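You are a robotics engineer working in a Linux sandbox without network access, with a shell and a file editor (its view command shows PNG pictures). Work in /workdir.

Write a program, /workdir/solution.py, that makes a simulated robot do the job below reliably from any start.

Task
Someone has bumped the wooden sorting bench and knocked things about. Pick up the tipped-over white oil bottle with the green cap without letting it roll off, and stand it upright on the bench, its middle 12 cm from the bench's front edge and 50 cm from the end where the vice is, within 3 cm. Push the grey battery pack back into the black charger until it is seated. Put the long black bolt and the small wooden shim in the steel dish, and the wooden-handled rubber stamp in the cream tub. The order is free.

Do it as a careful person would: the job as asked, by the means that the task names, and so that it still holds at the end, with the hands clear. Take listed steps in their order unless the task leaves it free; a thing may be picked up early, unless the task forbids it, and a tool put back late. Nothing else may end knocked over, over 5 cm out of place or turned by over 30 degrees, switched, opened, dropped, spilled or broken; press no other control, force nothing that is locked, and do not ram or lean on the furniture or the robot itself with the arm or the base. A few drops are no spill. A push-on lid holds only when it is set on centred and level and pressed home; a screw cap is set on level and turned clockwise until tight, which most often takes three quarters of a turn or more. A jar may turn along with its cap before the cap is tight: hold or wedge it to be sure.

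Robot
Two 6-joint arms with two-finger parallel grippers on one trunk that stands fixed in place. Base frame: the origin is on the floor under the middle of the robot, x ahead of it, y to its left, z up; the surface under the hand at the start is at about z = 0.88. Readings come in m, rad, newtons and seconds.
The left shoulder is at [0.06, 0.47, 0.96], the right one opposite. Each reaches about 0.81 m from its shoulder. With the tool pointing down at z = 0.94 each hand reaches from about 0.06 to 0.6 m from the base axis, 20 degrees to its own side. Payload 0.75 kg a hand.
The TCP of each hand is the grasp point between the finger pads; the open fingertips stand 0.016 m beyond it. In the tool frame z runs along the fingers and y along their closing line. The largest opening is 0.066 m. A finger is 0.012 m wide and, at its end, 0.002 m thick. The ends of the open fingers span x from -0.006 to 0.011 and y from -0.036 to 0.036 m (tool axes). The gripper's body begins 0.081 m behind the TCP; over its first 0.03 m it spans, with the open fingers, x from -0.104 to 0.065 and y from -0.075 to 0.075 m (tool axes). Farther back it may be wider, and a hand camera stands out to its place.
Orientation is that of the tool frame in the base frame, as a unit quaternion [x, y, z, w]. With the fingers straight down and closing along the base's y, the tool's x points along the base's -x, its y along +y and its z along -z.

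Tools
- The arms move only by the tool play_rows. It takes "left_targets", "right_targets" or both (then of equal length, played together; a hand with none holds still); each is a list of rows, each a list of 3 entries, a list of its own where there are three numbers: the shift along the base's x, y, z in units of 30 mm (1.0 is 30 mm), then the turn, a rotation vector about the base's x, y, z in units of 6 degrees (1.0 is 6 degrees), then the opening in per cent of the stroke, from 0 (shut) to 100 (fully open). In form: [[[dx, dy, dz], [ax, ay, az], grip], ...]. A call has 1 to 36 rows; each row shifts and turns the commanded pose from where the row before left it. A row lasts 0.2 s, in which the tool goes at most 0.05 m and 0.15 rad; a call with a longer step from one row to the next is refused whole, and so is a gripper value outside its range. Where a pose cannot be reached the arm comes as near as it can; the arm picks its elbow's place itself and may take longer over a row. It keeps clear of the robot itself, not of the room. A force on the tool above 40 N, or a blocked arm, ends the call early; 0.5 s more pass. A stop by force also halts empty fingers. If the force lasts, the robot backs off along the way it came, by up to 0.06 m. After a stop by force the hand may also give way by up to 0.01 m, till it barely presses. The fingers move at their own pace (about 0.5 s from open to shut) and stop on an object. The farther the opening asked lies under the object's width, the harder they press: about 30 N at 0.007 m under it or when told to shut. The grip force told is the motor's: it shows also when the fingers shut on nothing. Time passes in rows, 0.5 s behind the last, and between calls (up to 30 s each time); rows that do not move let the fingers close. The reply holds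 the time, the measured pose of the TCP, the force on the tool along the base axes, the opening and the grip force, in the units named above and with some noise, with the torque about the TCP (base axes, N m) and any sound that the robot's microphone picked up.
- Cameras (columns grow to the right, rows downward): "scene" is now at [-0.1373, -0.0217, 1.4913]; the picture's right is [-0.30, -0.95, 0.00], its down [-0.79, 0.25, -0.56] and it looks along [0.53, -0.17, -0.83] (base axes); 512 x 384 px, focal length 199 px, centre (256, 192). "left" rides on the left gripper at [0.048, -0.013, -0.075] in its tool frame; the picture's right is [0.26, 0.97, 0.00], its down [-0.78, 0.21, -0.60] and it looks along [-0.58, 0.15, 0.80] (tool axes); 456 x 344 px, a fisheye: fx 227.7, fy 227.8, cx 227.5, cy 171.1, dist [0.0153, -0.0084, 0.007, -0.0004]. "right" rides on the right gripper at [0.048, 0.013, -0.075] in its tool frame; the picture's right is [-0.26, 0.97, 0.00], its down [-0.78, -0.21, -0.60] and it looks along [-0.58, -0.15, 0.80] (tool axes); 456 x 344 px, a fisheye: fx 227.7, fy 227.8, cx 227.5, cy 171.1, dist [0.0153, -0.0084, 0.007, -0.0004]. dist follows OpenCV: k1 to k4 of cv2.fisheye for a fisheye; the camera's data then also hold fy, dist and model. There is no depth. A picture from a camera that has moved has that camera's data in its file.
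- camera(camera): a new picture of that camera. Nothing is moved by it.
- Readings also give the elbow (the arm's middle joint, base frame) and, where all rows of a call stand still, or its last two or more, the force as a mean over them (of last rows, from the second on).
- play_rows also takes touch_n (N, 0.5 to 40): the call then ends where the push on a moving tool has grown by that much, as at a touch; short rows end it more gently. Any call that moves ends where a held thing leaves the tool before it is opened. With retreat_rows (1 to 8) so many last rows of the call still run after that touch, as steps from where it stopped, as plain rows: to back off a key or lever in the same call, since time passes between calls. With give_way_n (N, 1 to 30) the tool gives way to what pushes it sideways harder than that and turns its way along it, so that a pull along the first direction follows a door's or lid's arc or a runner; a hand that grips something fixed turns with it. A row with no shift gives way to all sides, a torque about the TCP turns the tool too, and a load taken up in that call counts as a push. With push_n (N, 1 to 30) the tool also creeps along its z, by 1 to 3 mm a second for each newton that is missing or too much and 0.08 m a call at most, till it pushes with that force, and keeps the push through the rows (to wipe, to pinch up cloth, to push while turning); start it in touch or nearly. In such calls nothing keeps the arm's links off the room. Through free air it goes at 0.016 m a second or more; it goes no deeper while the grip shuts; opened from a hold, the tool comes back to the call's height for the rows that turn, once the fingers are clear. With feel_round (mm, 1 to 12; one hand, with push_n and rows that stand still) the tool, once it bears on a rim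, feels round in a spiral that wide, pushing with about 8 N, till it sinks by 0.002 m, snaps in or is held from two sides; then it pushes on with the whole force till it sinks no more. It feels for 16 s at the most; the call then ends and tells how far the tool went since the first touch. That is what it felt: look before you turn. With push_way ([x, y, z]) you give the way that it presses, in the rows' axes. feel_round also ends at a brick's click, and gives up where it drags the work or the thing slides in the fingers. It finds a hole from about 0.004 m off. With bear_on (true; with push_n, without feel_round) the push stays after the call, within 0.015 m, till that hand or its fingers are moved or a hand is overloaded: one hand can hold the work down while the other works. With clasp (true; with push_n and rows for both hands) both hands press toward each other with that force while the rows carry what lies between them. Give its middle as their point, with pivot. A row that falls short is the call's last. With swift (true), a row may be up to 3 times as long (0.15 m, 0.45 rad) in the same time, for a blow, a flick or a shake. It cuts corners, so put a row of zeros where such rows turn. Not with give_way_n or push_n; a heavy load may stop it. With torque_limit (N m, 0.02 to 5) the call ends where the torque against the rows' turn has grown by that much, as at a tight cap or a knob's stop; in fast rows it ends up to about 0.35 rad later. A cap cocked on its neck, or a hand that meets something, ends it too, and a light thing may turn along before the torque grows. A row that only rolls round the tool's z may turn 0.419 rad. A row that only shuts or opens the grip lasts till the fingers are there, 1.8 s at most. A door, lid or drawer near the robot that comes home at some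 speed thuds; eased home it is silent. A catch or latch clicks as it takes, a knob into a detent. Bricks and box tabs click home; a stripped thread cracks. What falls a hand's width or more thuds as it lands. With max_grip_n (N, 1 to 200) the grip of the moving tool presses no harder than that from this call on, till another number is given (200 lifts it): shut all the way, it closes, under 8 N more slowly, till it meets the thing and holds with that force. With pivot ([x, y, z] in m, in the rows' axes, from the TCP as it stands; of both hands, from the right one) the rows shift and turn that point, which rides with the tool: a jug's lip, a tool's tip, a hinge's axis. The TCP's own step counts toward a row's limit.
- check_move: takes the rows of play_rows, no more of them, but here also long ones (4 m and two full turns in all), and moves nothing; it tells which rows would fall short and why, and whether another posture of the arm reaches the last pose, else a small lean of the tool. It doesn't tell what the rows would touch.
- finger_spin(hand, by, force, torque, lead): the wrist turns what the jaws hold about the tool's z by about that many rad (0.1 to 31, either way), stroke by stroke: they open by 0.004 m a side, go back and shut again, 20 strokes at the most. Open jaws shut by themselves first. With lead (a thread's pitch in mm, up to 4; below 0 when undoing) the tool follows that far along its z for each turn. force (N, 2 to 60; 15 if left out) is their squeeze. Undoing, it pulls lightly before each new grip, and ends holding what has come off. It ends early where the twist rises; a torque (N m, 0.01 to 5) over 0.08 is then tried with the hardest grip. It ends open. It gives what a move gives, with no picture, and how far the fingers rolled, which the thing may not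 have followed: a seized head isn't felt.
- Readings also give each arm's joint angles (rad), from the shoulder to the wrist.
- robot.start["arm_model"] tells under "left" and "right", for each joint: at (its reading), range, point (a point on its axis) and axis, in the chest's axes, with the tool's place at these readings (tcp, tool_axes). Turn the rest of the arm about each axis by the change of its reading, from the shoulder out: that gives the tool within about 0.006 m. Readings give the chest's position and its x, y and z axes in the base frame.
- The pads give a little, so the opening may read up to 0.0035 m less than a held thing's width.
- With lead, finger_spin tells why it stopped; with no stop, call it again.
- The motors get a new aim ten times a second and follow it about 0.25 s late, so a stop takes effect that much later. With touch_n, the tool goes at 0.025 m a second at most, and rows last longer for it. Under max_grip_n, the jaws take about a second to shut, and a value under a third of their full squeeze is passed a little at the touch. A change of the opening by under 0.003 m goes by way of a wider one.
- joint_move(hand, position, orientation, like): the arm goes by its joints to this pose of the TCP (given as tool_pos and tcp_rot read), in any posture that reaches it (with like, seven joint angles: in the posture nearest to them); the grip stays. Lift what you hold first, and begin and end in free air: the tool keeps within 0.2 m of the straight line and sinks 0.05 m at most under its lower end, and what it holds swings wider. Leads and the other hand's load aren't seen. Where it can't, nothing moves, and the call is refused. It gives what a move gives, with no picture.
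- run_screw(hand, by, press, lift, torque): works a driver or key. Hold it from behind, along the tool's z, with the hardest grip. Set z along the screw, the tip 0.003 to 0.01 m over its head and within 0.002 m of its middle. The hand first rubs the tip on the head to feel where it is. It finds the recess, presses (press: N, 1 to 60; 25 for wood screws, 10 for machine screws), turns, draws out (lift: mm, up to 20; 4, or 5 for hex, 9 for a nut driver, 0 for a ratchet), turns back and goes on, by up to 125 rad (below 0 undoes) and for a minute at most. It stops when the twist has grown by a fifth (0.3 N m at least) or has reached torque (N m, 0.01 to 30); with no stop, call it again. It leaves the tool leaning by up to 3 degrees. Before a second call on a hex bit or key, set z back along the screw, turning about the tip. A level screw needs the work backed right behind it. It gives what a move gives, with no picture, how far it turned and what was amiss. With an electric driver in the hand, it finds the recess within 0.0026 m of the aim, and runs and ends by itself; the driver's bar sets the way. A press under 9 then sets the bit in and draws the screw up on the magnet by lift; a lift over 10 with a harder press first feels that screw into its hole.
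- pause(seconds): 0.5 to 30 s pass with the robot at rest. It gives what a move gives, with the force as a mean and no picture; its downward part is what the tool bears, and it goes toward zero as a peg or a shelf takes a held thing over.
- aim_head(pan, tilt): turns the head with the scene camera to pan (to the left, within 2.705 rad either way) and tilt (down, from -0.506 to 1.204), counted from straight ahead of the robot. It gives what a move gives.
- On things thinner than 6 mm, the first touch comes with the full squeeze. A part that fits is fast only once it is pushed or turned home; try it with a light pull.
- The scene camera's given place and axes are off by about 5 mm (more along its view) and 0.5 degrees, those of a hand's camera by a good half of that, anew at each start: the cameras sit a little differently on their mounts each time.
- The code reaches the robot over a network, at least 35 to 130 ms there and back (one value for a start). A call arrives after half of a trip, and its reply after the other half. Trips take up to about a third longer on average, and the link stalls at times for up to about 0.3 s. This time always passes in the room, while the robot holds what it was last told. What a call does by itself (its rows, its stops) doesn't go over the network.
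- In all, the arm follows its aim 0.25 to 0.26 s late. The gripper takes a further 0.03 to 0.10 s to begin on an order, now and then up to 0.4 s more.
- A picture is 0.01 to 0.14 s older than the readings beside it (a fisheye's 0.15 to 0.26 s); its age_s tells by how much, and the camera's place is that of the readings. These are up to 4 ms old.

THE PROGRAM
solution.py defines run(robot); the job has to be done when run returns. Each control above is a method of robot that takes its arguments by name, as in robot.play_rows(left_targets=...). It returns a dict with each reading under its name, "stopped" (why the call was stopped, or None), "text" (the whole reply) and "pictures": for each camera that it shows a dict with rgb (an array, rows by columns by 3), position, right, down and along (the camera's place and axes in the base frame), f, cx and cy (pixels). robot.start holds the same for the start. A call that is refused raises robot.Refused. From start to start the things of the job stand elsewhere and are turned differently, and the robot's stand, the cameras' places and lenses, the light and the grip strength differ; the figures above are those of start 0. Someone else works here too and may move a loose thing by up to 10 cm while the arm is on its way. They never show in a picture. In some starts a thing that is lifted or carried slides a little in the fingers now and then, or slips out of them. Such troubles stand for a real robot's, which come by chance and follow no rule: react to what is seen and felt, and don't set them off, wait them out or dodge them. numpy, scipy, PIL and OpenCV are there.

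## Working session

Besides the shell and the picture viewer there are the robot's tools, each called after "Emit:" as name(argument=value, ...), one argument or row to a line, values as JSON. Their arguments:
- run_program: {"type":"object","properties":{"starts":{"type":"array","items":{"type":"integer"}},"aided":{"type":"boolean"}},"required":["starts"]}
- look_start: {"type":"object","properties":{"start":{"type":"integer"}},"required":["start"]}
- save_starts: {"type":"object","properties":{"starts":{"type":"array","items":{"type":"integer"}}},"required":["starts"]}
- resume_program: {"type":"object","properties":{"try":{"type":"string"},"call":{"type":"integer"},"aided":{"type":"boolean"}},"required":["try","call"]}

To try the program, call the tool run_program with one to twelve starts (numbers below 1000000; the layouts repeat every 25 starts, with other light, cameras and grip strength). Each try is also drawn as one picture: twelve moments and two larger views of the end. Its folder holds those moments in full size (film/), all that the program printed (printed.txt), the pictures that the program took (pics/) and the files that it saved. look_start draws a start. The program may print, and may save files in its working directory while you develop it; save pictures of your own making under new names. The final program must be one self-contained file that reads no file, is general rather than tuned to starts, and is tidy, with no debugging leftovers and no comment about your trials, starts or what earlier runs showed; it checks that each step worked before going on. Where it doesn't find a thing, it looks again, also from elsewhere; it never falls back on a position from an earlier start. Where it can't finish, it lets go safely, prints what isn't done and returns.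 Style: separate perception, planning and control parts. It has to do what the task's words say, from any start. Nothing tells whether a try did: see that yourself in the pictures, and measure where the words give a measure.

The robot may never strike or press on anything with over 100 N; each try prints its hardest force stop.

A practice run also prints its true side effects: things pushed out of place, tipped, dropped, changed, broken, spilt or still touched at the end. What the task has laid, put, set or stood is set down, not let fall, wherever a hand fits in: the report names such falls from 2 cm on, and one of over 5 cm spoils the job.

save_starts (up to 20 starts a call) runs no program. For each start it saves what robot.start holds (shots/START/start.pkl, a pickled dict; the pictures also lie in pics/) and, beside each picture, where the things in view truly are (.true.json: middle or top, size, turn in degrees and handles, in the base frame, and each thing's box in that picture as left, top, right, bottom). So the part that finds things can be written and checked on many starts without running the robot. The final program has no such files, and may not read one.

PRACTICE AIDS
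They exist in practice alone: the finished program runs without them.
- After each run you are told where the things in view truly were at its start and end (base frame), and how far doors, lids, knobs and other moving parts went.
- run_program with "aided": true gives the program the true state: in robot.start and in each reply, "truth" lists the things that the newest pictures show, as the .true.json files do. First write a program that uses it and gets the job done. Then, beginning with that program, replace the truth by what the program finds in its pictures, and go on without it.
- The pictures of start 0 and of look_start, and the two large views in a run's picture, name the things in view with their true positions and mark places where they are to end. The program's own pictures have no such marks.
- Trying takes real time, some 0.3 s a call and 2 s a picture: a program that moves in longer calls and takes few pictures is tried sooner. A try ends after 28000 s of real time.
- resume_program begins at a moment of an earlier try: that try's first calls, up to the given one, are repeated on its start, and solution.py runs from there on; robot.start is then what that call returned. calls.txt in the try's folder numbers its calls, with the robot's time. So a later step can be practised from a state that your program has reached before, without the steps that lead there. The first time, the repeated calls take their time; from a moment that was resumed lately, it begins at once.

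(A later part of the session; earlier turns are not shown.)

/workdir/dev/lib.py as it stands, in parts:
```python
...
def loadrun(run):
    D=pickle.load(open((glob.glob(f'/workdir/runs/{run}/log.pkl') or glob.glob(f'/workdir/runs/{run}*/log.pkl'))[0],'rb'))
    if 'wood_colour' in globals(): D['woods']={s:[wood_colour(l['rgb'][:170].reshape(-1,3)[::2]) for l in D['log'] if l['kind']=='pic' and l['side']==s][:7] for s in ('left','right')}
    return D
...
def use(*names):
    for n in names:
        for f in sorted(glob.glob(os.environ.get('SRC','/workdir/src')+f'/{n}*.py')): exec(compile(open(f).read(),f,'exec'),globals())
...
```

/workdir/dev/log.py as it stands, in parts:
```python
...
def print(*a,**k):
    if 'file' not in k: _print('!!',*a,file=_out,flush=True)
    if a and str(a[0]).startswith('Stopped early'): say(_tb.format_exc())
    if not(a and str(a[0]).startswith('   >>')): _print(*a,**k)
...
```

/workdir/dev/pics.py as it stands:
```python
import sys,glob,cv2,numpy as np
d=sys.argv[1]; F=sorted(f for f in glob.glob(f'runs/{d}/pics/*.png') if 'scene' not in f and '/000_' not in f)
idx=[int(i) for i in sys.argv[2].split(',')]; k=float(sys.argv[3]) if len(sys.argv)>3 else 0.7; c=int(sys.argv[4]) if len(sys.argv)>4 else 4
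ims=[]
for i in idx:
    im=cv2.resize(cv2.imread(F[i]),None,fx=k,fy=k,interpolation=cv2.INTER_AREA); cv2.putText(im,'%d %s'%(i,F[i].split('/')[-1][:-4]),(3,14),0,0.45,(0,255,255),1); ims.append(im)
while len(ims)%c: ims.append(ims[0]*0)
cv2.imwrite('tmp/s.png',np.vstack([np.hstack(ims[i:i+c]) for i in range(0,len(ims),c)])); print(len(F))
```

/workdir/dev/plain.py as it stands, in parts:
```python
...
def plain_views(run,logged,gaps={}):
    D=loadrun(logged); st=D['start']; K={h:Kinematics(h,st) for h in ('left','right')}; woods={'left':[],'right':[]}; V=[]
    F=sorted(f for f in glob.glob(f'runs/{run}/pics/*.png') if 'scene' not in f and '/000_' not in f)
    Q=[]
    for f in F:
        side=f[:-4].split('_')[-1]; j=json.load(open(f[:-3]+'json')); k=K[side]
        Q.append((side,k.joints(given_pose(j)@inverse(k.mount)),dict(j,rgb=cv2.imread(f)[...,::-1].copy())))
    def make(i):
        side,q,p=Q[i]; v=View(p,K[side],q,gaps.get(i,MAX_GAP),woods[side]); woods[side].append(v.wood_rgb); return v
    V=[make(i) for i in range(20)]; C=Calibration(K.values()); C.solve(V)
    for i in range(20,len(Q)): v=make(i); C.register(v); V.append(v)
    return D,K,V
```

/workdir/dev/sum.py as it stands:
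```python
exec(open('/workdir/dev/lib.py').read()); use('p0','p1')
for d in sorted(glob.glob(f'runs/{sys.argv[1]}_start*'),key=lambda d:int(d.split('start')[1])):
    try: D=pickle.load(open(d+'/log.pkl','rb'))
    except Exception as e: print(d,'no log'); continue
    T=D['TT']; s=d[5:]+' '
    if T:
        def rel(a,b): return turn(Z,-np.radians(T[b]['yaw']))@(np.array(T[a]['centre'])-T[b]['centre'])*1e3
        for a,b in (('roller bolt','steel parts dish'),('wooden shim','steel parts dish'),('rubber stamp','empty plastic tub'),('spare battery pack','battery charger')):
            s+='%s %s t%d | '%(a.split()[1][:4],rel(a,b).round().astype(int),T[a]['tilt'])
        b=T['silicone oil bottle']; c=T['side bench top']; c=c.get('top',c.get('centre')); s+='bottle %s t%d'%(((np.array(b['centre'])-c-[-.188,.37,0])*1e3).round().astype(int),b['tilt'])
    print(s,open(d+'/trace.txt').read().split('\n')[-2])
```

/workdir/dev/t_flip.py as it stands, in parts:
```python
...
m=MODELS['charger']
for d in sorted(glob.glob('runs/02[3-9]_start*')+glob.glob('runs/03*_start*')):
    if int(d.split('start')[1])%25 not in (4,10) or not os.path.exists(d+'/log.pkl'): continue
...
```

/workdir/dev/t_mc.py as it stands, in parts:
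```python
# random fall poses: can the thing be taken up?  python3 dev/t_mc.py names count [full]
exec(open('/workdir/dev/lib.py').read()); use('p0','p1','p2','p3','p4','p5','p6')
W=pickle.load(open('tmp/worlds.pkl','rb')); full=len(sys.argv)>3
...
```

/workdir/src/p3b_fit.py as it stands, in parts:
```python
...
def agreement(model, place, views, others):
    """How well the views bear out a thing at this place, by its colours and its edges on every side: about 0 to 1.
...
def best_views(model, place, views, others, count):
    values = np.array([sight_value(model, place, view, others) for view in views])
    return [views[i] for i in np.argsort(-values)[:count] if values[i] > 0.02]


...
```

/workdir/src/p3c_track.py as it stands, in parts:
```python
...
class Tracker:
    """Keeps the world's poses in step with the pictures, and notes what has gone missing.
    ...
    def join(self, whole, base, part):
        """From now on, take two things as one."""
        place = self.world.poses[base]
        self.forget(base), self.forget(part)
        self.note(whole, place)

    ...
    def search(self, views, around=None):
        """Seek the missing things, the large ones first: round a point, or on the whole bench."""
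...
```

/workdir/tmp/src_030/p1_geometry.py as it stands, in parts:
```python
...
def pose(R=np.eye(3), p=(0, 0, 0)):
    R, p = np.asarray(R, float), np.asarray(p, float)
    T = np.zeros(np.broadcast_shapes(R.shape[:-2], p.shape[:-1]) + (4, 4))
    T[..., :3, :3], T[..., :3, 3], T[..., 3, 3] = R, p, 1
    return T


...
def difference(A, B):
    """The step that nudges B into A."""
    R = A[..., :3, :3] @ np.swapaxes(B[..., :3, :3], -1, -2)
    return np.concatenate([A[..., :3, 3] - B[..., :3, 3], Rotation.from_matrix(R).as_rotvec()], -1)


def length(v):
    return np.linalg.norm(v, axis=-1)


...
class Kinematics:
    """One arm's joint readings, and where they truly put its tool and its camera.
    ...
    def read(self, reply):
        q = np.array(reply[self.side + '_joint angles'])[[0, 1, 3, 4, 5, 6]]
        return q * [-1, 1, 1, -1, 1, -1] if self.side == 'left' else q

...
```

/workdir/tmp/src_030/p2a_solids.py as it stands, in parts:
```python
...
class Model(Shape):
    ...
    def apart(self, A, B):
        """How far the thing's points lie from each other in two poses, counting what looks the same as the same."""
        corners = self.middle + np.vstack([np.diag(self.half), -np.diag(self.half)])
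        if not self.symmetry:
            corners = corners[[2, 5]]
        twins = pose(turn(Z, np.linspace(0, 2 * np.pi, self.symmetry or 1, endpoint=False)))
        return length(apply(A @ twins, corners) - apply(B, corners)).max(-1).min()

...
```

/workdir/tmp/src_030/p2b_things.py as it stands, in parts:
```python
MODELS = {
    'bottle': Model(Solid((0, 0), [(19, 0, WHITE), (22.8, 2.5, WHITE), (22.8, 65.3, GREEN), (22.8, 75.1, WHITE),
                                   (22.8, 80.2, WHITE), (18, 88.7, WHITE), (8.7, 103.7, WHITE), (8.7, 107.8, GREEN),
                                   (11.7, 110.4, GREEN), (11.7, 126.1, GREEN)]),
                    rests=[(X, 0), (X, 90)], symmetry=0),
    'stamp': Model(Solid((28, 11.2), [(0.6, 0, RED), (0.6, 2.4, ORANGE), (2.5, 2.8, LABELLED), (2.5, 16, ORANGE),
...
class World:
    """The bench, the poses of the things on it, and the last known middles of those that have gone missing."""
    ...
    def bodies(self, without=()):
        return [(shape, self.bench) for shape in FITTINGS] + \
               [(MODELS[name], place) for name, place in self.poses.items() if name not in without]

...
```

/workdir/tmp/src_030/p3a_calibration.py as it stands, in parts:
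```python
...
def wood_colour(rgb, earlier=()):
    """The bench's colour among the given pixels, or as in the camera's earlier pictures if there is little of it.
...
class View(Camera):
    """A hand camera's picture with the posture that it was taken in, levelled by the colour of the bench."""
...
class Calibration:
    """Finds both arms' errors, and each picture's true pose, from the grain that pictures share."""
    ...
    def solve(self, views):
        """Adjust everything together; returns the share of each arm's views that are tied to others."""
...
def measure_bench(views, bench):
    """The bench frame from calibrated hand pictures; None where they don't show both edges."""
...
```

Emit:
run_program(
  starts=[400,401,402,403,404,405,406,407],
  aided=true,
)

```text
start 400: the program ran to its end; ended at 436 s after 194 calls; force stops 0; side effects: none; picture: runs/031_start400/film.png
truly, at the start (base frame, m): battery charger middle [0.589, -0.253, 0.904], turned -64.0 degrees; roller bolt middle [0.382, -0.055, 0.884], turned -90.0 degrees; steel parts dish middle [0.605, -0.074, 0.901], turned 6.0 degrees; wooden shim middle [0.3, -0.17, 0.89], turned 29.0 degrees; silicone oil bottle middle [0.344, -0.437, 0.902], turned 2.0 degrees; side bench top top [0.538, -0.52, 0.88], turned -90.0 degrees; rubber stamp middle [0.35, -0.319, 0.919], turned -90.0 degrees; empty plastic tub middle [0.397, 0.108, 0.91], turned 145.0 degrees; spare battery pack middle [0.29, -0.07, 0.907], turned -90.0 degrees; vice jaw middle [0.233, 0.22, 0.95], slid to -0.0 (shut 0.0, open 0.08); vice screw bar middle [0.158, 0.22, 0.926], turned to -0.0 degrees (shut 0.0, open 200.0); lid middle [0.344, -0.494, 0.902], turned 2.0 degrees
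truly, at the end (base frame, m): battery charger middle [0.589, -0.253, 0.904], turned -64.0 degrees; roller bolt middle [0.593, -0.086, 0.899], turned -68.0 degrees; steel parts dish middle [0.606, -0.074, 0.901], turned 6.0 degrees; wooden shim middle [0.602, -0.073, 0.909], turned 39.0 degrees; silicone oil bottle middle [0.349, -0.152, 0.941], turned 105.0 degrees; side bench top top [0.538, -0.52, 0.88], turned -90.0 degrees; rubber stamp middle [0.398, 0.109, 0.923], turned 165.0 degrees; empty plastic tub middle [0.397, 0.108, 0.91], turned 145.0 degrees; ink pad middle [0.31, -0.68, 0.888], turned -90.0 degrees; motor test switch middle [0.43, -0.8, 0.951], turned to 0.0 degrees (shut 0.0, open 60.0); parts scale tare button middle [0.464, -0.555, 0.899], slid to -0.0 (shut 0.0, open 0.002)
truly, parts that move: vice jaw slides from 0 (shut) to 80 (open) mm: -0 at the start, -0 to -0 on the way, -0 at the end; vice screw bar turns from 0 (shut) to 200 (open) degrees: -0 at the start, -0 to -0 on the way, -0 at the end; motor test switch turns from 0 (shut) to 60 (open) degrees: 0 at the start, 0 to 0 on the way, 0 at the end; second second small parts cabinet drawer slides from 0 (shut) to 125 (open) mm: 0 at the start, 0 to 0 on the way, 0 at the end; second left small parts cabinet drawer slides from 0 (shut) to 125 (open) mm: 0 at the start, 0 to 0 on the way, 0 at the end; top second small parts cabinet drawer slides from 0 (shut) to 125 (open) mm: 0 at the start, 0 to 0 on the way, 0 at the end; top left small parts cabinet drawer slides from 0 (shut) to 125 (open) mm: 0 at the start, 0 to 0 on the way, 0 at the end; third second small parts cabinet drawer slides from 0 (shut) to 125 (open) mm: 0 at the start, 0 to 0 on the way, 0 at the end

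start 401: the program ran to its end; ended at 484 s after 219 calls; force stops 0; side effects: none; picture: runs/031_start401/film.png
truly, at the start (base frame, m): battery charger middle [0.567, -0.262, 0.904], turned -72.0 degrees; roller bolt middle [0.432, -0.005, 0.884], turned -90.0 degrees; steel parts dish middle [0.63, -0.065, 0.901], turned -27.0 degrees; wooden shim middle [0.467, -0.12, 0.89], turned -49.0 degrees; silicone oil bottle middle [0.394, -0.387, 0.902], turned 2.0 degrees; side bench top top [0.588, -0.47, 0.88], turned -90.0 degrees; rubber stamp middle [0.4, -0.27, 0.919], turned -90.0 degrees; empty plastic tub middle [0.498, 0.122, 0.91], turned -116.0 degrees; vice jaw middle [0.283, 0.27, 0.95], slid to -0.0 (shut 0.0, open 0.08); spare battery pack middle [0.34, -0.02, 0.907], turned -90.0 degrees; vice screw bar middle [0.208, 0.27, 0.926], turned to -0.0 degrees (shut 0.0, open 200.0); lid middle [0.394, -0.444, 0.902], turned 2.0 degrees
truly, at the end (base frame, m): battery charger middle [0.566, -0.263, 0.904], turned -72.0 degrees; roller bolt middle [0.614, -0.08, 0.898], turned 93.0 degrees; steel parts dish middle [0.63, -0.065, 0.901], turned -27.0 degrees; wooden shim middle [0.62, -0.058, 0.908], turned 38.0 degrees; silicone oil bottle middle [0.4, -0.102, 0.941], turned 0.0 degrees; side bench top top [0.588, -0.47, 0.88], turned -90.0 degrees; rubber stamp middle [0.497, 0.119, 0.923], turned -16.0 degrees; empty plastic tub middle [0.498, 0.122, 0.91], turned -116.0 degrees; ink pad middle [0.36, -0.63, 0.888], turned -90.0 degrees; motor test switch middle [0.48, -0.75, 0.951], turned to 0.0 degrees (shut 0.0, open 60.0); parts scale tare button middle [0.514, -0.505, 0.899], slid to -0.0 (shut 0.0, open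 0.002)
truly, parts that move: vice jaw slides from 0 (shut) to 80 (open) mm: -0 at the start, -0 to -0 on the way, -0 at the end; vice screw bar turns from 0 (shut) to 200 (open) degrees: -0 at the start, -0 to -0 on the way, -0 at the end; motor test switch turns from 0 (shut) to 60 (open) degrees: 0 at the start, 0 to 0 on the way, 0 at the end; second left small parts cabinet drawer slides from 0 (shut) to 125 (open) mm: 0 at the start, 0 to 0 on the way, 0 at the end; top left small parts cabinet drawer slides from 0 (shut) to 125 (open) mm: 0 at the start, 0 to 0 on the way, 0 at the end; third left small parts cabinet drawer slides from 0 (shut) to 125 (open) mm: 0 at the start, 0 to 0 on the way, 0 at the end; second second small parts cabinet drawer slides from 0 (shut) to 125 (open) mm: 0 at the start, 0 to 0 on the way, 0 at the end; second third small parts cabinet drawer slides from 0 (shut) to 125 (open) mm: 0 at the start, 0 to 0 on the way, 0 at the end

start 402: the program ran to its end; ended at 453 s after 204 calls; force stops 0; side effects: none; picture: runs/031_start402/film.png
truly, at the start (base frame, m): battery charger middle [0.53, -0.196, 0.904], turned -69.0 degrees; roller bolt middle [0.432, -0.005, 0.884], turned -90.0 degrees; steel parts dish middle [0.579, -0.03, 0.901], turned -93.0 degrees; wooden shim middle [0.295, -0.232, 0.89], turned 89.0 degrees; silicone oil bottle middle [0.394, -0.387, 0.902], turned 2.0 degrees; side bench top top [0.588, -0.47, 0.88], turned -90.0 degrees; rubber stamp middle [0.4, -0.27, 0.919], turned -90.0 degrees; empty plastic tub middle [0.489, 0.131, 0.91], turned 144.0 degrees; vice jaw middle [0.283, 0.27, 0.95], slid to -0.0 (shut 0.0, open 0.08); vice screw bar middle [0.208, 0.27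, 0.926], turned to -0.0 degrees (shut 0.0, open 200.0); lid middle [0.394, -0.444, 0.902], turned 2.0 degrees; spare battery pack middle [0.34, -0.02, 0.907], turned -90.0 degrees; parts scale middle [0.6, -0.45, 0.889], turned -90.0 degrees
truly, at the end (base frame, m): battery charger middle [0.53, -0.196, 0.904], turned -69.0 degrees; roller bolt middle [0.565, -0.044, 0.898], turned -55.0 degrees; steel parts dish middle [0.579, -0.03, 0.901], turned -93.0 degrees; wooden shim middle [0.569, -0.027, 0.909], turned 59.0 degrees; silicone oil bottle middle [0.399, -0.103, 0.941], turned 89.0 degrees; side bench top top [0.588, -0.47, 0.88], turned -90.0 degrees; rubber stamp middle [0.494, 0.127, 0.923], turned -31.0 degrees; empty plastic tub middle [0.489, 0.131, 0.91], turned 144.0 degrees; ink pad middle [0.36, -0.63, 0.888], turned -90.0 degrees; motor test switch middle [0.48, -0.75, 0.951], turned to 0.0 degrees (shut 0.0, open 60.0); parts scale tare button middle [0.514, -0.505, 0.899], slid to -0.0 (shut 0.0, open 0.002); vice jaw middle [0.283, 0.27, 0.95], slid to -0.0 (shut 0.0, open 0.08)
truly, parts that move: vice jaw slides from 0 (shut) to 80 (open) mm: -0 at the start, -0 to -0 on the way, -0 at the end; vice screw bar turns from 0 (shut) to 200 (open) degrees: -0 at the start, -0 to -0 on the way, -0 at the end; motor test switch turns from 0 (shut) to 60 (open) degrees: 0 at the start, 0 to 0 on the way, 0 at the end; second left small parts cabinet drawer slides from 0 (shut) to 125 (open) mm: 0 at the start, 0 to 0 on the way, 0 at the end; top left small parts cabinet drawer slides from 0 (shut) to 125 (open) mm: 0 at the start, 0 to 0 on the way, 0 at the end; second second small parts cabinet drawer slides from 0 (shut) to 125 (open) mm: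 0 at the start, 0 to 0 on the way, 0 at the end; second third small parts cabinet drawer slides from 0 (shut) to 125 (open) mm: 0 at the start, 0 to 0 on the way, 0 at the end; top third small parts cabinet drawer slides from 0 (shut) to 125 (open) mm: 0 at the start, 0 to 0 on the way, 0 at the end

start 403: the program ran to its end; ended at 517 s after 237 calls; force stops 0; side effects: none; picture: runs/031_start403/film.png
truly, at the start (base frame, m): battery charger middle [0.657, -0.108, 0.904], turned -50.0 degrees; roller bolt middle [0.482, 0.145, 0.884], turned -90.0 degrees; steel parts dish middle [0.705, 0.159, 0.901], turned -60.0 degrees; wooden shim middle [0.48, -0.02, 0.89], turned 173.0 degrees; silicone oil bottle middle [0.444, -0.237, 0.902], turned 2.0 degrees; side bench top top [0.638, -0.32, 0.88], turned -90.0 degrees; rubber stamp middle [0.45, -0.119, 0.919], turned -90.0 degrees; empty plastic tub middle [0.479, 0.268, 0.91], turned -177.0 degrees; spare battery pack middle [0.39, 0.13, 0.907], turned -90.0 degrees; vice jaw middle [0.333, 0.42, 0.95], slid to -0.0 (shut 0.0, open 0.08); motor test switch middle [0.53, -0.6, 0.951], turned to 0.0 degrees (shut 0.0, open 60.0); ink pad middle [0.41, -0.48, 0.888], turned -90.0 degrees; vice screw bar middle [0.258, 0.42, 0.926], turned to -0.0 degrees (shut 0.0, open 200.0); yellow flywheel guard middle [0.621, -0.816, 0.97], turned to -0.0 degrees (shut 0.0, open 100.0); motor flywheel middle [0.645, -0.775, 0.95], turned to 0.0 degrees (shut 0.0, open 360.0)
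truly, at the end (base frame, m): battery charger middle [0.656, -0.108, 0.904], turned -51.0 degrees; steel parts dish middle [0.705, 0.159, 0.901], turned -60.0 degrees; wooden shim middle [0.702, 0.147, 0.903], turned 163.0 degrees; silicone oil bottle middle [0.45, 0.049, 0.941], turned 30.0 degrees; side bench top top [0.638, -0.32, 0.88], turned -90.0 degrees; rubber stamp middle [0.482, 0.268, 0.923], turned -15.0 degrees; empty plastic tub middle [0.479, 0.268, 0.91], turned -177.0 degrees; vice screw bar middle [0.258, 0.42, 0.926], turned to -0.0 degrees (shut 0.0, open 200.0); vice jaw middle [0.333, 0.42, 0.95], slid to -0.0 (shut 0.0, open 0.08); ink pad middle [0.41, -0.48, 0.888], turned -90.0 degrees; motor test switch middle [0.53, -0.6, 0.951], turned to 0.0 degrees (shut 0.0, open 60.0)
truly, parts that move: vice jaw slides from 0 (shut) to 80 (open) mm: -0 at the start, -0 to -0 on the way, -0 at the end; motor test switch turns from 0 (shut) to 60 (open) degrees: 0 at the start, 0 to 0 on the way, 0 at the end; vice screw bar turns from 0 (shut) to 200 (open) degrees: -0 at the start, -0 to -0 on the way, -0 at the end; yellow flywheel guard turns from 0 (shut) to 100 (open) degrees: -0 at the start, -0 to -0 on the way, -0 at the end; motor flywheel turns from 0 (shut) to 360 (open) degrees: 0 at the start, 0 to 0 on the way, 0 at the end; second left small parts cabinet drawer slides from 0 (shut) to 125 (open) mm: 0 at the start, 0 to 0 on the way, 0 at the end; top left small parts cabinet drawer slides from 0 (shut) to 125 (open) mm: 0 at the start, 0 to 0 on the way, 0 at the end; second second small parts cabinet drawer slides from 0 (shut) to 125 (open) mm: 0 at the start, 0 to 0 on the way, 0 at the end

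start 404: the program ran to its end; ended at 636 s after 269 calls; force stops 0; side effects: none; picture: runs/031_start404/film.png
truly, at the start (base frame, m): battery charger middle [0.67, -0.393, 0.92], turned 67.0 degrees; roller bolt middle [0.382, -0.055, 0.884], turned -90.0 degrees; steel parts dish middle [0.535, -0.092, 0.901], turned -20.0 degrees; wooden shim middle [0.316, -0.174, 0.89], turned -115.0 degrees; silicone oil bottle middle [0.344, -0.437, 0.902], turned 2.0 degrees; side bench top top [0.538, -0.52, 0.88], turned -90.0 degrees; rubber stamp middle [0.35, -0.319, 0.919], turned -90.0 degrees; empty plastic tub middle [0.321, 0.048, 0.91], turned 152.0 degrees; ink pad middle [0.31, -0.68, 0.888], turned -90.0 degrees; vice jaw middle [0.233, 0.22, 0.95], slid to -0.0 (shut 0.0, open 0.08); motor test switch middle [0.43, -0.8, 0.951], turned to 0.0 degrees (shut 0.0, open 60.0); vice screw bar middle [0.158, 0.22, 0.926], turned to -0.0 degrees (shut 0.0, open 200.0)
truly, at the end (base frame, m): battery charger middle [0.653, -0.377, 0.921], turned 65.0 degrees; roller bolt middle [0.501, -0.007, 0.899], turned 136.0 degrees; steel parts dish middle [0.54, -0.015, 0.901], turned -22.0 degrees; wooden shim middle [0.545, -0.023, 0.902], turned 33.0 degrees; silicone oil bottle middle [0.35, -0.153, 0.941], turned 150.0 degrees; side bench top top [0.538, -0.52, 0.88], turned -90.0 degrees; rubber stamp middle [0.321, 0.046, 0.923], turned 2.0 degrees; empty plastic tub middle [0.321, 0.048, 0.91], turned 152.0 degrees; ink pad middle [0.31, -0.68, 0.888], turned -90.0 degrees; motor test switch middle [0.43, -0.8, 0.951], turned to 0.0 degrees (shut 0.0, open 60.0); parts scale tare button middle [0.462, -0.555, 0.899], slid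 to -0.0 (shut 0.0, open 0.002)
truly, parts that move: vice jaw slides from 0 (shut) to 80 (open) mm: -0 at the start, -0 to -0 on the way, -0 at the end; motor test switch turns from 0 (shut) to 60 (open) degrees: 0 at the start, 0 to 0 on the way, 0 at the end; vice screw bar turns from 0 (shut) to 200 (open) degrees: -0 at the start, -0 to -0 on the way, -0 at the end; second second small parts cabinet drawer slides from 0 (shut) to 125 (open) mm: 0 at the start, 0 to 0 on the way, 0 at the end; second left small parts cabinet drawer slides from 0 (shut) to 125 (open) mm: 0 at the start, 0 to 0 on the way, 0 at the end; top second small parts cabinet drawer slides from 0 (shut) to 125 (open) mm: 0 at the start, 0 to 0 on the way, 0 at the end; top left small parts cabinet drawer slides from 0 (shut) to 125 (open) mm: 0 at the start, 0 to 0 on the way, 0 at the end; third second small parts cabinet drawer slides from 0 (shut) to 125 (open) mm: 0 at the start, 0 to 0 on the way, 0 at the end
Starting the step afresh: the dish is not where it was.

start 405: the program ran to its end; ended at 1335 s after 522 calls; force stops 0; side effects: none; picture: runs/031_start405/film.png
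truly, at the start (base frame, m): battery charger middle [0.63, -0.225, 0.904], turned 6.0 degrees; roller bolt middle [0.482, 0.045, 0.884], turned -90.0 degrees; steel parts dish middle [0.638, -0.006, 0.901], turned -122.0 degrees; wooden shim middle [0.37, -0.179, 0.89], turned -65.0 degrees; silicone oil bottle middle [0.444, -0.337, 0.902], turned 2.0 degrees; side bench top top [0.638, -0.42, 0.88], turned -90.0 degrees; rubber stamp middle [0.45, -0.22, 0.919], turned -90.0 degrees; empty plastic tub middle [0.478, 0.171, 0.91], turned -64.0 degrees; spare battery pack middle [0.39, 0.03, 0.907], turned -90.0 degrees; vice jaw middle [0.333, 0.32, 0.95], slid to -0.0 (shut 0.0, open 0.08); vice screw bar middle [0.258, 0.32, 0.926], turned to -0.0 degrees (shut 0.0, open 200.0); lid middle [0.444, -0.394, 0.902], turned 2.0 degrees
truly, at the end (base frame, m): battery charger middle [0.629, -0.225, 0.904], turned 6.0 degrees; roller bolt middle [0.618, 0.075, 0.899], turned 25.0 degrees; steel parts dish middle [0.642, 0.085, 0.901], turned -121.0 degrees; wooden shim middle [0.647, 0.091, 0.901], turned -38.0 degrees; silicone oil bottle middle [0.444, -0.337, 0.902], turned 2.0 degrees; side bench top top [0.638, -0.42, 0.88], turned -90.0 degrees; rubber stamp middle [0.478, 0.169, 0.923], turned 1.0 degrees; empty plastic tub middle [0.478, 0.171, 0.91], turned -64.0 degrees; ink pad middle [0.41, -0.58, 0.888], turned -90.0 degrees; motor test switch middle [0.53, -0.7, 0.951], turned to 0.0 degrees (shut 0.0, open 60.0); vice screw bar middle [0.258, 0.32, 0.926], turned to -0.0 degrees (shut 0.0, open 200.0); vice jaw middle [0.333, 0.32, 0.95], slid to -0.0 (shut 0.0, open 0.08); lid middle [0.444, -0.394, 0.902], turned 2.0 degrees
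truly, parts that move: vice jaw slides from 0 (shut) to 80 (open) mm: -0 at the start, -0 to -0 on the way, -0 at the end; vice screw bar turns from 0 (shut) to 200 (open) degrees: -0 at the start, -0 to -0 on the way, -0 at the end; motor test switch turns from 0 (shut) to 60 (open) degrees: 0 at the start, 0 to 0 on the way, 0 at the end; top left small parts cabinet drawer slides from 0 (shut) to 125 (open) mm: 0 at the start, 0 to 0 on the way, 0 at the end; top second small parts cabinet drawer slides from 0 (shut) to 125 (open) mm: 0 at the start, 0 to 0 on the way, 0 at the end; second left small parts cabinet drawer slides from 0 (shut) to 125 (open) mm: 0 at the start, 0 to 0 on the way, 0 at the end; second second small parts cabinet drawer slides from 0 (shut) to 125 (open) mm: 0 at the start, 0 to 0 on the way, 0 at the end; top third small parts cabinet drawer slides from 0 (shut) to 125 (open) mm: 0 at the start, 0 to 0 on the way, 0 at the end
Starting the step afresh: the dish is not where it was.
Not done: the bottle upright at its place.

start 406: the program ran to its end; ended at 578 s after 256 calls; force stops 0; side effects: none; picture: runs/031_start406/film.png
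truly, at the start (base frame, m): battery charger middle [0.694, -0.198, 0.904], turned -166.0 degrees; roller bolt middle [0.482, 0.045, 0.884], turned -90.0 degrees; steel parts dish middle [0.645, -0.015, 0.901], turned -159.0 degrees; wooden shim middle [0.448, -0.115, 0.89], turned 12.0 degrees; silicone oil bottle middle [0.444, -0.337, 0.902], turned 2.0 degrees; side bench top top [0.638, -0.42, 0.88], turned -90.0 degrees; rubber stamp middle [0.45, -0.219, 0.919], turned -90.0 degrees; empty plastic tub middle [0.47, 0.179, 0.91], turned 122.0 degrees; spare battery pack middle [0.39, 0.03, 0.907], turned -90.0 degrees; vice jaw middle [0.333, 0.32, 0.95], slid to -0.0 (shut 0.0, open 0.08); vice screw bar middle [0.258, 0.32, 0.926], turned to -0.0 degrees (shut 0.0, open 200.0); ink pad middle [0.41, -0.58, 0.888], turned -90.0 degrees; motor test switch middle [0.53, -0.7, 0.951], turned to 0.0 degrees (shut 0.0, open 60.0); lid middle [0.444, -0.394, 0.902], turned 2.0 degrees
truly, at the end (base frame, m): battery charger middle [0.693, -0.198, 0.904], turned -166.0 degrees; steel parts dish middle [0.645, -0.015, 0.901], turned -159.0 degrees; wooden shim middle [0.643, -0.014, 0.904], turned 44.0 degrees; silicone oil bottle middle [0.451, -0.052, 0.941], turned 15.0 degrees; side bench top top [0.638, -0.42, 0.88], turned -90.0 degrees; rubber stamp middle [0.471, 0.18, 0.923], turned 45.0 degrees; empty plastic tub middle [0.47, 0.179, 0.91], turned 122.0 degrees; ink pad middle [0.41, -0.58, 0.888], turned -90.0 degrees; motor test switch middle [0.53, -0.7, 0.951], turned to 0.0 degrees (shut 0.0, open 60.0); vice screw bar middle [0.258, 0.32, 0.926], turned to -0.0 degrees (shut 0.0, open 200.0); vice jaw middle [0.333, 0.32, 0.95], slid to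 -0.0 (shut 0.0, open 0.08)
truly, parts that move: vice jaw slides from 0 (shut) to 80 (open) mm: -0 at the start, -0 to -0 on the way, -0 at the end; vice screw bar turns from 0 (shut) to 200 (open) degrees: -0 at the start, -0 to -0 on the way, -0 at the end; motor test switch turns from 0 (shut) to 60 (open) degrees: 0 at the start, 0 to 0 on the way, 0 at the end; second left small parts cabinet drawer slides from 0 (shut) to 125 (open) mm: 0 at the start, 0 to 0 on the way, 0 at the end; top left small parts cabinet drawer slides from 0 (shut) to 125 (open) mm: 0 at the start, 0 to 0 on the way, 0 at the end; top second small parts cabinet drawer slides from 0 (shut) to 125 (open) mm: 0 at the start, 0 to 0 on the way, 0 at the end; top third small parts cabinet drawer slides from 0 (shut) to 125 (open) mm: 0 at the start, 0 to 0 on the way, 0 at the end; second third small parts cabinet drawer slides from 0 (shut) to 125 (open) mm: 0 at the start, 0 to 0 on the way, 0 at the end

start 407: the program ran to its end; ended at 471 s after 199 calls; force stops 0; side effects: none; picture: runs/031_start407/film.png
truly, at the start (base frame, m): battery charger middle [0.578, -0.254, 0.904], turned -171.0 degrees; roller bolt middle [0.382, -0.055, 0.884], turned -90.0 degrees; steel parts dish middle [0.514, -0.08, 0.901], turned 92.0 degrees; wooden shim middle [0.276, -0.156, 0.89], turned -33.0 degrees; silicone oil bottle middle [0.344, -0.437, 0.902], turned 2.0 degrees; side bench top top [0.538, -0.52, 0.88], turned -90.0 degrees; rubber stamp middle [0.35, -0.319, 0.919], turned -90.0 degrees; empty plastic tub middle [0.423, 0.103, 0.91], turned 36.0 degrees; spare battery pack middle [0.29, -0.07, 0.907], turned -90.0 degrees; vice jaw middle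 [0.233, 0.22, 0.95], slid to -0.0 (shut 0.0, open 0.08); vice screw bar middle [0.158, 0.22, 0.926], turned to -0.0 degrees (shut 0.0, open 200.0); lid middle [0.344, -0.494, 0.902], turned 2.0 degrees
truly, at the end (base frame, m): battery charger middle [0.578, -0.254, 0.904], turned -171.0 degrees; roller bolt middle [0.503, -0.08, 0.898], turned 159.0 degrees; steel parts dish middle [0.514, -0.08, 0.901], turned 92.0 degrees; wooden shim middle [0.515, -0.081, 0.91], turned 13.0 degrees; silicone oil bottle middle [0.35, -0.153, 0.941], turned 179.0 degrees; side bench top top [0.538, -0.52, 0.88], turned -90.0 degrees; rubber stamp middle [0.423, 0.106, 0.923], turned 30.0 degrees; empty plastic tub middle [0.423, 0.103, 0.91], turned 36.0 degrees; ink pad middle [0.31, -0.68, 0.888], turned -90.0 degrees; motor test switch middle [0.43, -0.8, 0.951], turned to 0.0 degrees (shut 0.0, open 60.0); parts scale tare button middle [0.464, -0.555, 0.899], slid to -0.0 (shut 0.0, open 0.002)
truly, parts that move: vice jaw slides from 0 (shut) to 80 (open) mm: -0 at the start, -0 to -0 on the way, -0 at the end; vice screw bar turns from 0 (shut) to 200 (open) degrees: -0 at the start, -0 to -0 on the way, -0 at the end; motor test switch turns from 0 (shut) to 60 (open) degrees: 0 at the start, 0 to 0 on the way, 0 at the end; second second small parts cabinet drawer slides from 0 (shut) to 125 (open) mm: 0 at the start, 0 to 0 on the way, 0 at the end; second left small parts cabinet drawer slides from 0 (shut) to 125 (open) mm: 0 at the start, 0 to 0 on the way, 0 at the end; top second small parts cabinet drawer slides from 0 (shut) to 125 (open) mm: 0 at the start, 0 to 0 on the way, 0 at the end; top left small parts cabinet drawer slides from 0 (shut) to 125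 (open) mm: 0 at the start, 0 to 0 on the way, 0 at the end; third second small parts cabinet drawer slides from 0 (shut) to 125 (open) mm: 0 at the start, 0 to 0 on the way, 0 at the end
```

```bash
cd /workdir; python3 dev/sum.py 031; grep -v "look #\|held .* score" runs/031_start405/trace.txt | cut -c1-420 | grep -n "bottle\|!!\|search" | head -30
```

```text
031_start400 bolt [-14 -11  -2] t86 | shim [-4  1  8] t18 | stam [ 0 -1 13] t0 | batt [ 0 20 23] t0 | bottle [-1 -2 61] t0 calls 194 pics 71 real 441 t 435.7
031_start401 bolt [ -7 -21  -3] t87 | shim [-12   2   7] t10 | stam [ 3  0 13] t0 | batt [-1 20 23] t0 | bottle [ 0 -2 61] t0 calls 219 pics 73 real 445 t 483.6
031_start402 bolt [ 15 -13  -3] t86 | shim [ -2 -10   8] t13 | stam [-6  0 13] t0 | batt [ 0 20 23] t0 | bottle [-1 -3 61] t0 calls 204 pics 73 real 440 t 452.8
031_start403 bolt [-43  24  -2] t86 | shim [ 9 -9  2] t68 | stam [-3  0 13] t0 | batt [-1 20 23] t0 | bottle [ 0 -1 61] t0 calls 237 pics 78 real 475 t 517.2
031_start404 bolt [-39  -7  -2] t86 | shim [ 8 -6  1] t78 | stam [-1  2 13] t0 | batt [-23  19   1] t87 | bottle [ 0 -3 61] t0 calls 269 pics 98 real 574 t 636.2
031_start405 bolt [ 21 -15  -2] t86 | shim [-8  1  0] t83 | stam [ 2 -1 13] t0 | batt [ 0 19 23] t0 | bottle [  -6 -287   22] t91 calls 522 pics 216 real 967 t 1335.2
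031_start406 bolt [ 21 -32  -2] t86 | shim [ 2 -2  3] t0 | stam [ 0 -1 13] t0 | batt [ 0 21 23] t0 | bottle [ 1 -2 61] t0 calls 256 pics 85 real 528 t 578.3
031_start407 bolt [ 0 11 -3] t86 | shim [-1 -1  9] t6 | stam [ 2  2 13] t0 | batt [ 0 20 23] t0 | bottle [ 0 -3 61] t0 calls 199 pics 71 real 449 t 470.8
2:   search 20 True {'bolt': ([0.483, 0.045, 0.884], 0.8), 'dish': ([0.64, -0.005, 0.902], 0.58), 'shim': ([0.371, -0.179, 0.89], 0.54), 'stamp': ([0.451, -0.219, 0.918], 0.5), 'tub': ([0.479, 0.171, 0.909], 0.66), 'battery': ([0.391, 0.029, 0.906], 0.7), 'charger': ([0.632, -0.225, 0.904], 1.03), 'bottle': None}
3:   search 4 False {'bottle': None}
4:   search 20 True {'bottle': None, 'shim': ([0.372, -0.179, 0.89], 0.48)}
5:   search 20 True {'bottle': None, 'shim': ([0.372, -0.179, 0.89], 0.49)}
20:!! Starting the step afresh: the dish is not where it was.
22:   search 4 False {'dish': ([0.645, 0.084, 0.902], 0.5)}
90:   search 4 False {'bottle': None}
91:   search 20 True {'bottle': None}
92:   search 20 True {'bottle': None}
93:   search 4 False {'bottle': None}
94:   search 20 True {'bottle': None}
95:   search 20 True {'bottle': None}
97:!! Not done: the bottle upright at its place.
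```

```bash
cd /workdir; python3 dev/pics.py 031_start405 9,10,11,12,13,14,15,16,17,18,19,20 0.7 4
```

```text
216
```

View /workdir/tmp/s.png

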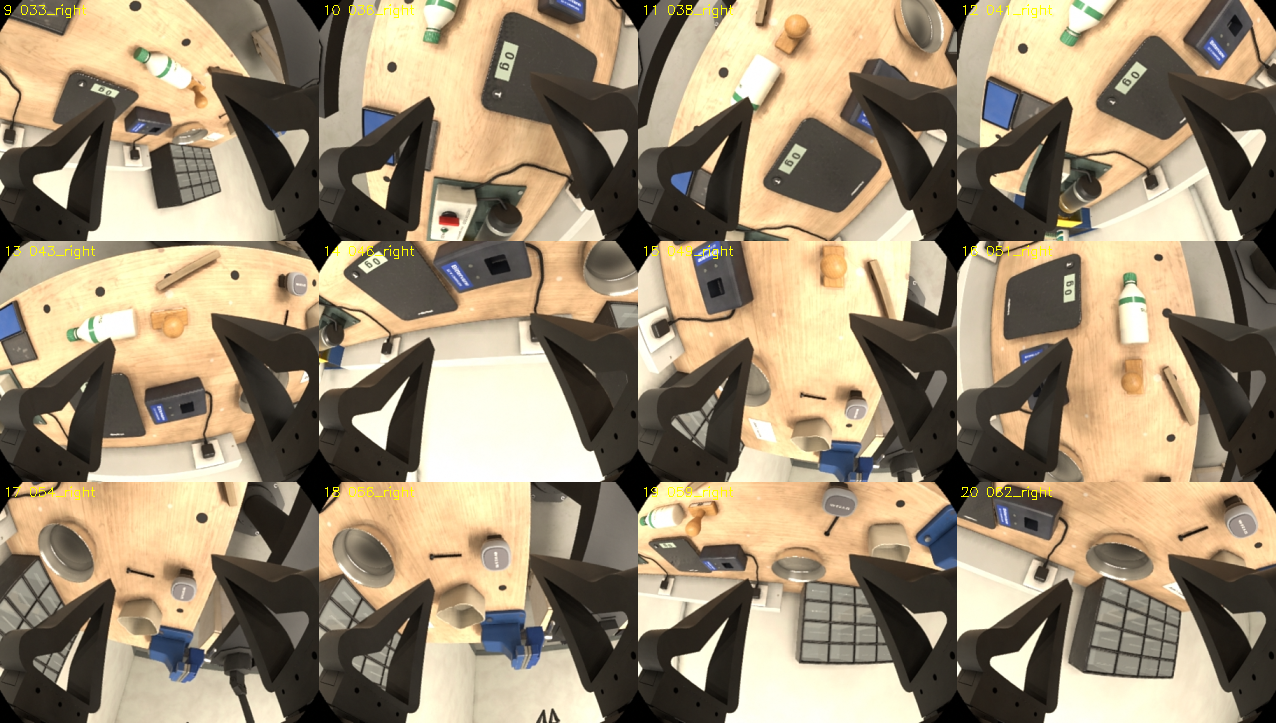

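```bash
cd /workdir; cat > dev/t_exp.py <<'EOF'
exec(open('/workdir/dev/lib.py').read()); use('p0','p1','p2','p3')
import re
rows=[]
for d in sorted(glob.glob('runs/02[3-9]*')+glob.glob('runs/03*')):
    F=sorted(f for f in glob.glob(d+'/pics/*.png') if 'scene' not in f and '/000_' not in f)[:20]
    if len(F)<20 or not os.path.exists(d+'/trace.txt'): continue
    out=[]
    for side in('left','right'):
        W=[];C=[]
        for f in F:
            if side in f:
                im=cv2.imread(f)[...,::-1]; px=im[:170].reshape(-1,3)[::3]; w=wood_colour(px); W.append(w); C.append((px[:,0]>=253).mean())
        out.append((np.median(W,0),np.mean(C)))
    line=[l for l in open(d+'/trace.txt') if 'search 20' in l][0]; sc=eval(line[line.index('{'):])
    rows.append((max(o[0][0] for o in out),d[5:],out,{k:v and v[1] for k,v in sc.items()}))
for r in sorted(rows,key=lambda r:r[0]): print(r[1].ljust(14),*['%s %.2f'%(o[0].astype(int),o[1]) for o in r[2]],' '.join('%s %s'%(k[:4],v) for k,v in r[3].items()))
EOF
python3 dev/t_exp.py > tmp/exp.txt; head -12 tmp/exp.txt; echo ...; tail -14 tmp/exp.txt; wc -l tmp/exp.txt
```

```text
023_start203   [135 117  97] 0.00 [144 127 107] 0.00 bolt 0.8 dish 0.57 shim 0.81 stam 0.68 tub 0.72 batt 0.68 char 0.82 bott 0.73
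030_start304   [152 131 105] 0.00 [148 128 103] 0.00 bolt 0.84 dish 0.58 shim 0.71 stam 0.62 tub 0.69 batt 0.69 char 0.79 bott 0.77
025_start222   [150 135 112] 0.00 [155 134 111] 0.00 bolt 0.81 dish 0.58 shim 0.73 stam 0.73 tub 0.69 batt 0.64 char 0.82 bott 0.76
024_start229   [150 117  91] 0.00 [157 120  89] 0.00 bolt 0.82 dish 0.57 shim 0.56 stam 0.72 tub 0.7 batt 0.68 char 0.74 bott 0.77
024_start215   [141 119  98] 0.00 [158 141 119] 0.00 bolt 0.84 dish 0.62 shim 0.75 stam 0.7 tub 0.71 batt 0.67 char 0.81 bott 0.79
026_start260   [145 116  89] 0.00 [158 130 104] 0.00 bolt 0.86 dish 0.55 shim 0.52 stam 0.72 tub 0.71 batt 0.72 char 0.73 bott 0.74
030_start308   [154 133 102] 0.00 [159 133 102] 0.00 bolt 0.85 dish 0.59 shim 0.81 stam 0.58 tub 0.76 batt 0.72 char 1.02 bott 0.77
026_start223   [156 132 103] 0.00 [160 136 105] 0.00 bolt 0.85 dish 0.54 shim 0.71 stam 0.76 tub 0.7 batt 0.67 char 0.74 bott 0.76
025_start218   [151 131  98] 0.00 [161 131  98] 0.00 bolt 0.83 dish 0.54 shim 0.7 stam 0.74 tub 0.72 batt 0.64 char 0.82 bott 0.73
030_start319   [152 139 121] 0.00 [161 148 127] 0.00 bolt 0.88 dish 0.57 shim 0.74 stam 0.54 tub 0.73 batt 0.76 char 0.98 bott 0.83
031_start401   [143 121  97] 0.00 [161 144 123] 0.00 bolt 0.86 dish 0.56 shim 0.73 stam 0.55 tub 0.71 batt 0.72 char 1.02 bott 0.75
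031_start407   [162 133 104] 0.00 [156 128 100] 0.00 bolt 0.84 dish 0.58 shim 0.7 stam 0.59 tub 0.71 batt 0.7 char 1.02 bott 0.77
...
028_start3005  [184 161 130] 0.00 [201 166 131] 0.00 bolt 0.82 dish 0.58 shim 0.63 stam 0.68 tub 0.67 batt 0.63 char 0.77 bott 0.7
024_start213   [208 178 146] 0.04 [205 177 147] 0.01 bolt 0.82 dish 0.58 shim 0.86 stam 0.76 tub 0.68 batt 0.63 char 0.84 bott 0.78
023_start204   [194 157 131] 0.00 [210 175 145] 0.01 bolt 0.85 dish 0.6 shim 0.73 stam 0.75 tub 0.7 batt 0.65 char 0.72 bott 0.74
029_start302   [193 162 136] 0.01 [211 184 154] 0.01 bolt 0.85 dish 0.58 shim 0.82 stam 0.59 tub 0.71 batt 0.68 char 1.02 bott 0.77
024_start214   [156 134 109] 0.00 [216 181 145] 0.02 bolt 0.83 dish 0.55 shim 0.63 stam 0.75 tub 0.72 batt 0.66 char 0.78 bott 0.75
026_start1005  [179 151 122] 0.00 [218 185 150] 0.03 bolt 0.83 dish 0.59 shim 0.67 stam 0.69 tub 0.7 batt 0.63 char 0.81 bott 0.74
028_start3003  [164 135 105] 0.00 [221 177 134] 0.00 bolt 0.79 dish 0.54 shim 0.89 stam 0.75 tub 0.73 batt 0.69 char 0.82 bott 0.81
023_start207   [223 180 139] 0.07 [217 174 132] 0.02 bolt 0.81 dish 0.59 shim 0.76 stam 0.74 tub 0.7 batt 0.63 char 0.83 bott 0.76
023_start205   [224 181 147] 0.06 [203 175 146] 0.02 bolt 0.82 dish 0.6 shim 0.68 stam 0.7 tub 0.7 batt 0.64 char 0.78 bott 0.76
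029_start306   [216 173 137] 0.03 [226 185 146] 0.03 bolt 0.8 dish 0.52 shim 0.78 stam 0.56 tub 0.67 batt 0.64 char 0.88 bott 0.7
031_start403   [232 192 153] 0.15 [199 156 121] 0.01 bolt 0.82 dish 0.53 shim 0.81 stam 0.56 tub 0.73 batt 0.68 char 0.96 bott 0.77
026_start1001  [235 182 140] 0.12 [173 148 123] 0.00 bolt 0.84 dish 0.58 shim 0.84 stam 0.75 tub 0.73 batt 0.66 char 0.84 bott 0.72
024_start211   [201 168 135] 0.00 [237 199 162] 0.09 bolt 0.86 dish 0.55 shim 0.84 stam 0.78 tub 0.71 batt 0.65 char 0.77 bott 0.76
031_start405   [197 164 126] 0.01 [251 204 151] 0.31 bolt 0.8 dish 0.58 shim 0.54 stam 0.5 tub 0.66 batt 0.7 char 1.03 bott None
60 tmp/exp.txt
```

```bash
cd /workdir; python3 - <<'EOF'
import cv2,numpy as np,glob
F=sorted(f for f in glob.glob('runs/031_start405/pics/*.png') if 'scene' not in f and '/000_' not in f)
im=cv2.imread(F[16])[...,::-1]
print(im[100:130:6,225:280:4].transpose(2,0,1))
h=np.bincount(im[...,0].ravel(),minlength=256); print(h[236:])
EOF
grep -n "levelled\|wood_rgb\|wood_colour" src/*.py | cut -c1-170
```

```text
[[[210 170 225 255 255 254 255 255 255 255 205 230 249 255]
  [212 164 221 254 254 255 254 255 255 255 255 255 236 250]
  [210 155 220 254 253 255 255 255 255 255 254 255 247 255]
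  [208 154 220 252 255 254 254 255 255 254 255 255 241 255]
  [212 153 200 245 255 254 255 255 255 255 255 254 241 255]]

 [[170 132 201 246 255 254 255 255 255 255 205 213 201 209]
  [171 128 197 242 254 255 255 255 255 255 255 255 190 202]
  [170 120 195 239 253 255 255 254 255 255 255 255 202 208]
  [168 120 194 234 255 254 255 255 255 255 255 255 202 212]
  [170 119 173 227 251 255 255 255 255 255 255 255 206 214]]

 [[125  93 162 204 225 240 252 255 255 248 174 170 153 162]
  [126  91 158 199 224 241 250 255 255 253 248 231 145 154]
  [126  87 156 197 219 239 249 254 255 254 248 237 153 159]
  [124  85 155 193 218 234 245 253 255 254 251 239 156 161]
  [126  85 135 187 213 232 245 254 254 255 251 242 162 164]]]
[  512   527   529   557   622   569   656   689   708   748   776   808
   884   948  1085  1428  2376  4106  7012 25197]
src/p3a_calibration.py:58:    def entries(self, levelled):
src/p3a_calibration.py:60:        cells = np.round((log_colour(cv2.GaussianBlur(levelled, (0, 0), 0.7)) - self.LOW) / self.STEP).astype(int)
src/p3a_calibration.py:67:def wood_colour(rgb, earlier=()):
src/p3a_calibration.py:83:def wood_mask(levelled):
src/p3a_calibration.py:84:    """Bare bench in a picture that is levelled to show it as WOOD_RGB."""
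src/p3a_calibration.py:85:    off = log_colour(cv2.GaussianBlur(levelled, (0, 0), 1.0)) - log_colour(WOOD_RGB)
src/p3a_calibration.py:93:    """A hand camera's picture with the posture that it was taken in, levelled by the colour of the bench."""
src/p3a_calibration.py:99:        self.wood_rgb = wood_colour(self.rgb[self.clear > 0][::4], earlier_woods)
src/p3a_calibration.py:100:        self.levelled = self.rgb * (WOOD_RGB / self.wood_rgb).astype(np.float32)
src/p3a_calibration.py:101:        self.wood = cv2.erode(wood_mask(self.levelled) & self.clear, np.ones((5, 5)))
src/p3a_calibration.py:102:        self.entries = PALETTE.entries(self.levelled)
src/p3a_calibration.py:303:    levelled = rgb * (WOOD_RGB / wood_colour(rgb.reshape(-1, 3)))
src/p3a_calibration.py:304:    wood = cv2.morphologyEx(wood_mask(levelled), cv2.MORPH_OPEN, np.ones((3, 3)))
src/p3b_fit.py:58:        rgb = sample(view.levelled, spots)
src/p5_control.py:169:        self.woods.append(view.wood_rgb)
```

```bash
cd /workdir; cat > dev/t_gain.py <<'EOF'
# survey perception under other exposures and casts: t_gain.py "R,G,B;R,G,B" runs...
exec(open('/workdir/dev/lib.py').read()); use('p0','p1','p2','p3')
import json
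NAMES=['bolt','dish','shim','stamp','tub','battery','charger','bottle']
for run in sys.argv[2:]:
    D=loadrun(run); L=[l for l in D['log'] if l['kind']=='pic']; ref=[l for l in L if 'poses' in l][0]['poses']; L=L[:20]; st=D['start']
    for spec in sys.argv[1].split(';'):
        K={h:Kinematics(h,st) for h in ('right','left')}; V=[]; woods={'left':[],'right':[]}
        for l in L:
            s=l['side']; rgb=l['rgb']
            if spec!='=':
                g=np.array(eval(spec))/np.median(D['woods'][s],0); rgb=np.clip(rgb*g+np.random.default_rng(0).normal(0,1,rgb.shape),0,255).astype(np.uint8)
            if not os.environ.get('CAL'): K[s].error=l['error']
            v=View(dict(st['pictures'][s],rgb=rgb),K[s],l['q'],l['gap'],woods[s]); woods[s].append(v.wood_rgb); V.append(v)
            if not os.environ.get('CAL'): v.pose=l['pose']
        out=''
        if os.environ.get('CAL'):
            share=Calibration(K.values()).solve(V); b=measure_bench(V,D['bench']@pose(p=[.01,-.01,0])); out='tied %.2f campos %.1f bench %s '%(share,np.mean([length(v.position-l['pose'][:3,3]) for v,l in zip(V,L)])*1e3,None if b is None else (difference(b,D['bench'])[[0,1,5]]*1e3).round(0))
        w=World(D['bench']); w.lost=dict.fromkeys(NAMES,np.zeros(3)); T=Tracker(w); T.search(V)
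        for n in NAMES:
            m=MODELS[n]
            if n in w.poses:
                o=w.bodies([n]); e=m.apart(w.poses[n],ref[n])*1e3 if n in ref else -1; out+=' %s %.2f%s'%(n[:4],agreement(m,w.poses[n],best_views(m,w.poses[n],V,o,7),o),'(%.0f!)'%e if e>3 else '')
            else: out+=' %s NONE'%n[:4]
        print(run,spec.ljust(12),np.median(woods['right'],0).round(),out,flush=True)
EOF
(timeout 570 python3 dev/t_gain.py "=;290,240,190;265,240,215;105,88,72" 031_start400 031_start407 > tmp/g1.txt 2>&1 & timeout 570 python3 dev/t_gain.py "=;290,240,190;265,240,215;105,88,72" 031_start405 030_start304 > tmp/g2.txt 2>&1; wait); cat tmp/g1.txt tmp/g2.txt
```

```text
031_start400 =            [173. 138. 108.]  bolt 0.83 dish 0.51 shim 0.58 stam 0.54 tub 0.67 batt 0.69 char 0.96 bott 0.74
031_start400 290,240,190  [255. 227. 178.]  bolt 0.84 dish NONE shim NONE stam 0.46 tub NONE batt NONE char 0.78 bott NONE
031_start400 265,240,215  [254. 229. 204.]  bolt 0.83 dish 0.50 shim 0.45 stam 0.52 tub 0.65 batt 0.63 char 0.93 bott 0.57
031_start400 105,88,72    [102.  85.  69.]  bolt 0.83 dish 0.49 shim 0.55 stam 0.54 tub 0.67 batt 0.70 char 0.94 bott 0.74
031_start407 =            [155. 127. 100.]  bolt 0.84 dish 0.57 shim 0.68 stam 0.58 tub 0.71 batt 0.70 char 1.02 bott 0.75
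031_start407 290,240,190  [255. 213. 166.]  bolt 0.81 dish 0.44 shim NONE stam 0.51 tub 0.60 batt 0.54 char 0.90 bott NONE
031_start407 265,240,215  [252. 225. 199.]  bolt 0.82 dish 0.50 shim NONE stam 0.55 tub 0.68 batt 0.56 char 0.99 bott NONE
031_start407 105,88,72    [103.  86.  69.]  bolt 0.84 dish 0.55 shim 0.57 stam 0.58 tub 0.69 batt 0.69 char 0.99 bott 0.76
031_start405 =            [252. 204. 150.]  bolt 0.81 dish 0.58 shim 0.50 stam 0.53 tub 0.64 batt 0.71 char 1.03 bott NONE
031_start405 290,240,190  [255. 245. 193.]  bolt 0.82 dish NONE shim NONE stam 0.49 tub NONE batt NONE char 0.46 bott NONE
031_start405 265,240,215  [255. 243. 215.]  bolt 0.84 dish NONE shim NONE stam 0.52 tub 0.45 batt 0.63 char 0.95 bott NONE
031_start405 105,88,72    [104.  88.  70.]  bolt 0.80 dish 0.56 shim 0.42 stam 0.53 tub 0.61 batt 0.72 char 1.02 bott NONE
030_start304 =            [143. 124.  99.]  bolt 0.84 dish 0.59 shim 0.68 stam 0.62 tub 0.69 batt 0.69 char 0.80 bott 0.77
030_start304 290,240,190  [255. 230. 179.]  bolt 0.84 dish 0.40 shim NONE stam 0.55 tub 0.43 batt NONE char 0.68 bott NONE
030_start304 265,240,215  [248. 226. 201.]  bolt 0.84 dish 0.49 shim 0.56 stam 0.56 tub 0.59 batt 0.59 char 0.82 bott NONE
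030_start304 105,88,72    [100.  83.  67.]  bolt 0.82 dish 0.57 shim 0.68 stam 0.61 tub 0.67 batt 0.68 char 0.77 bott 0.78
```

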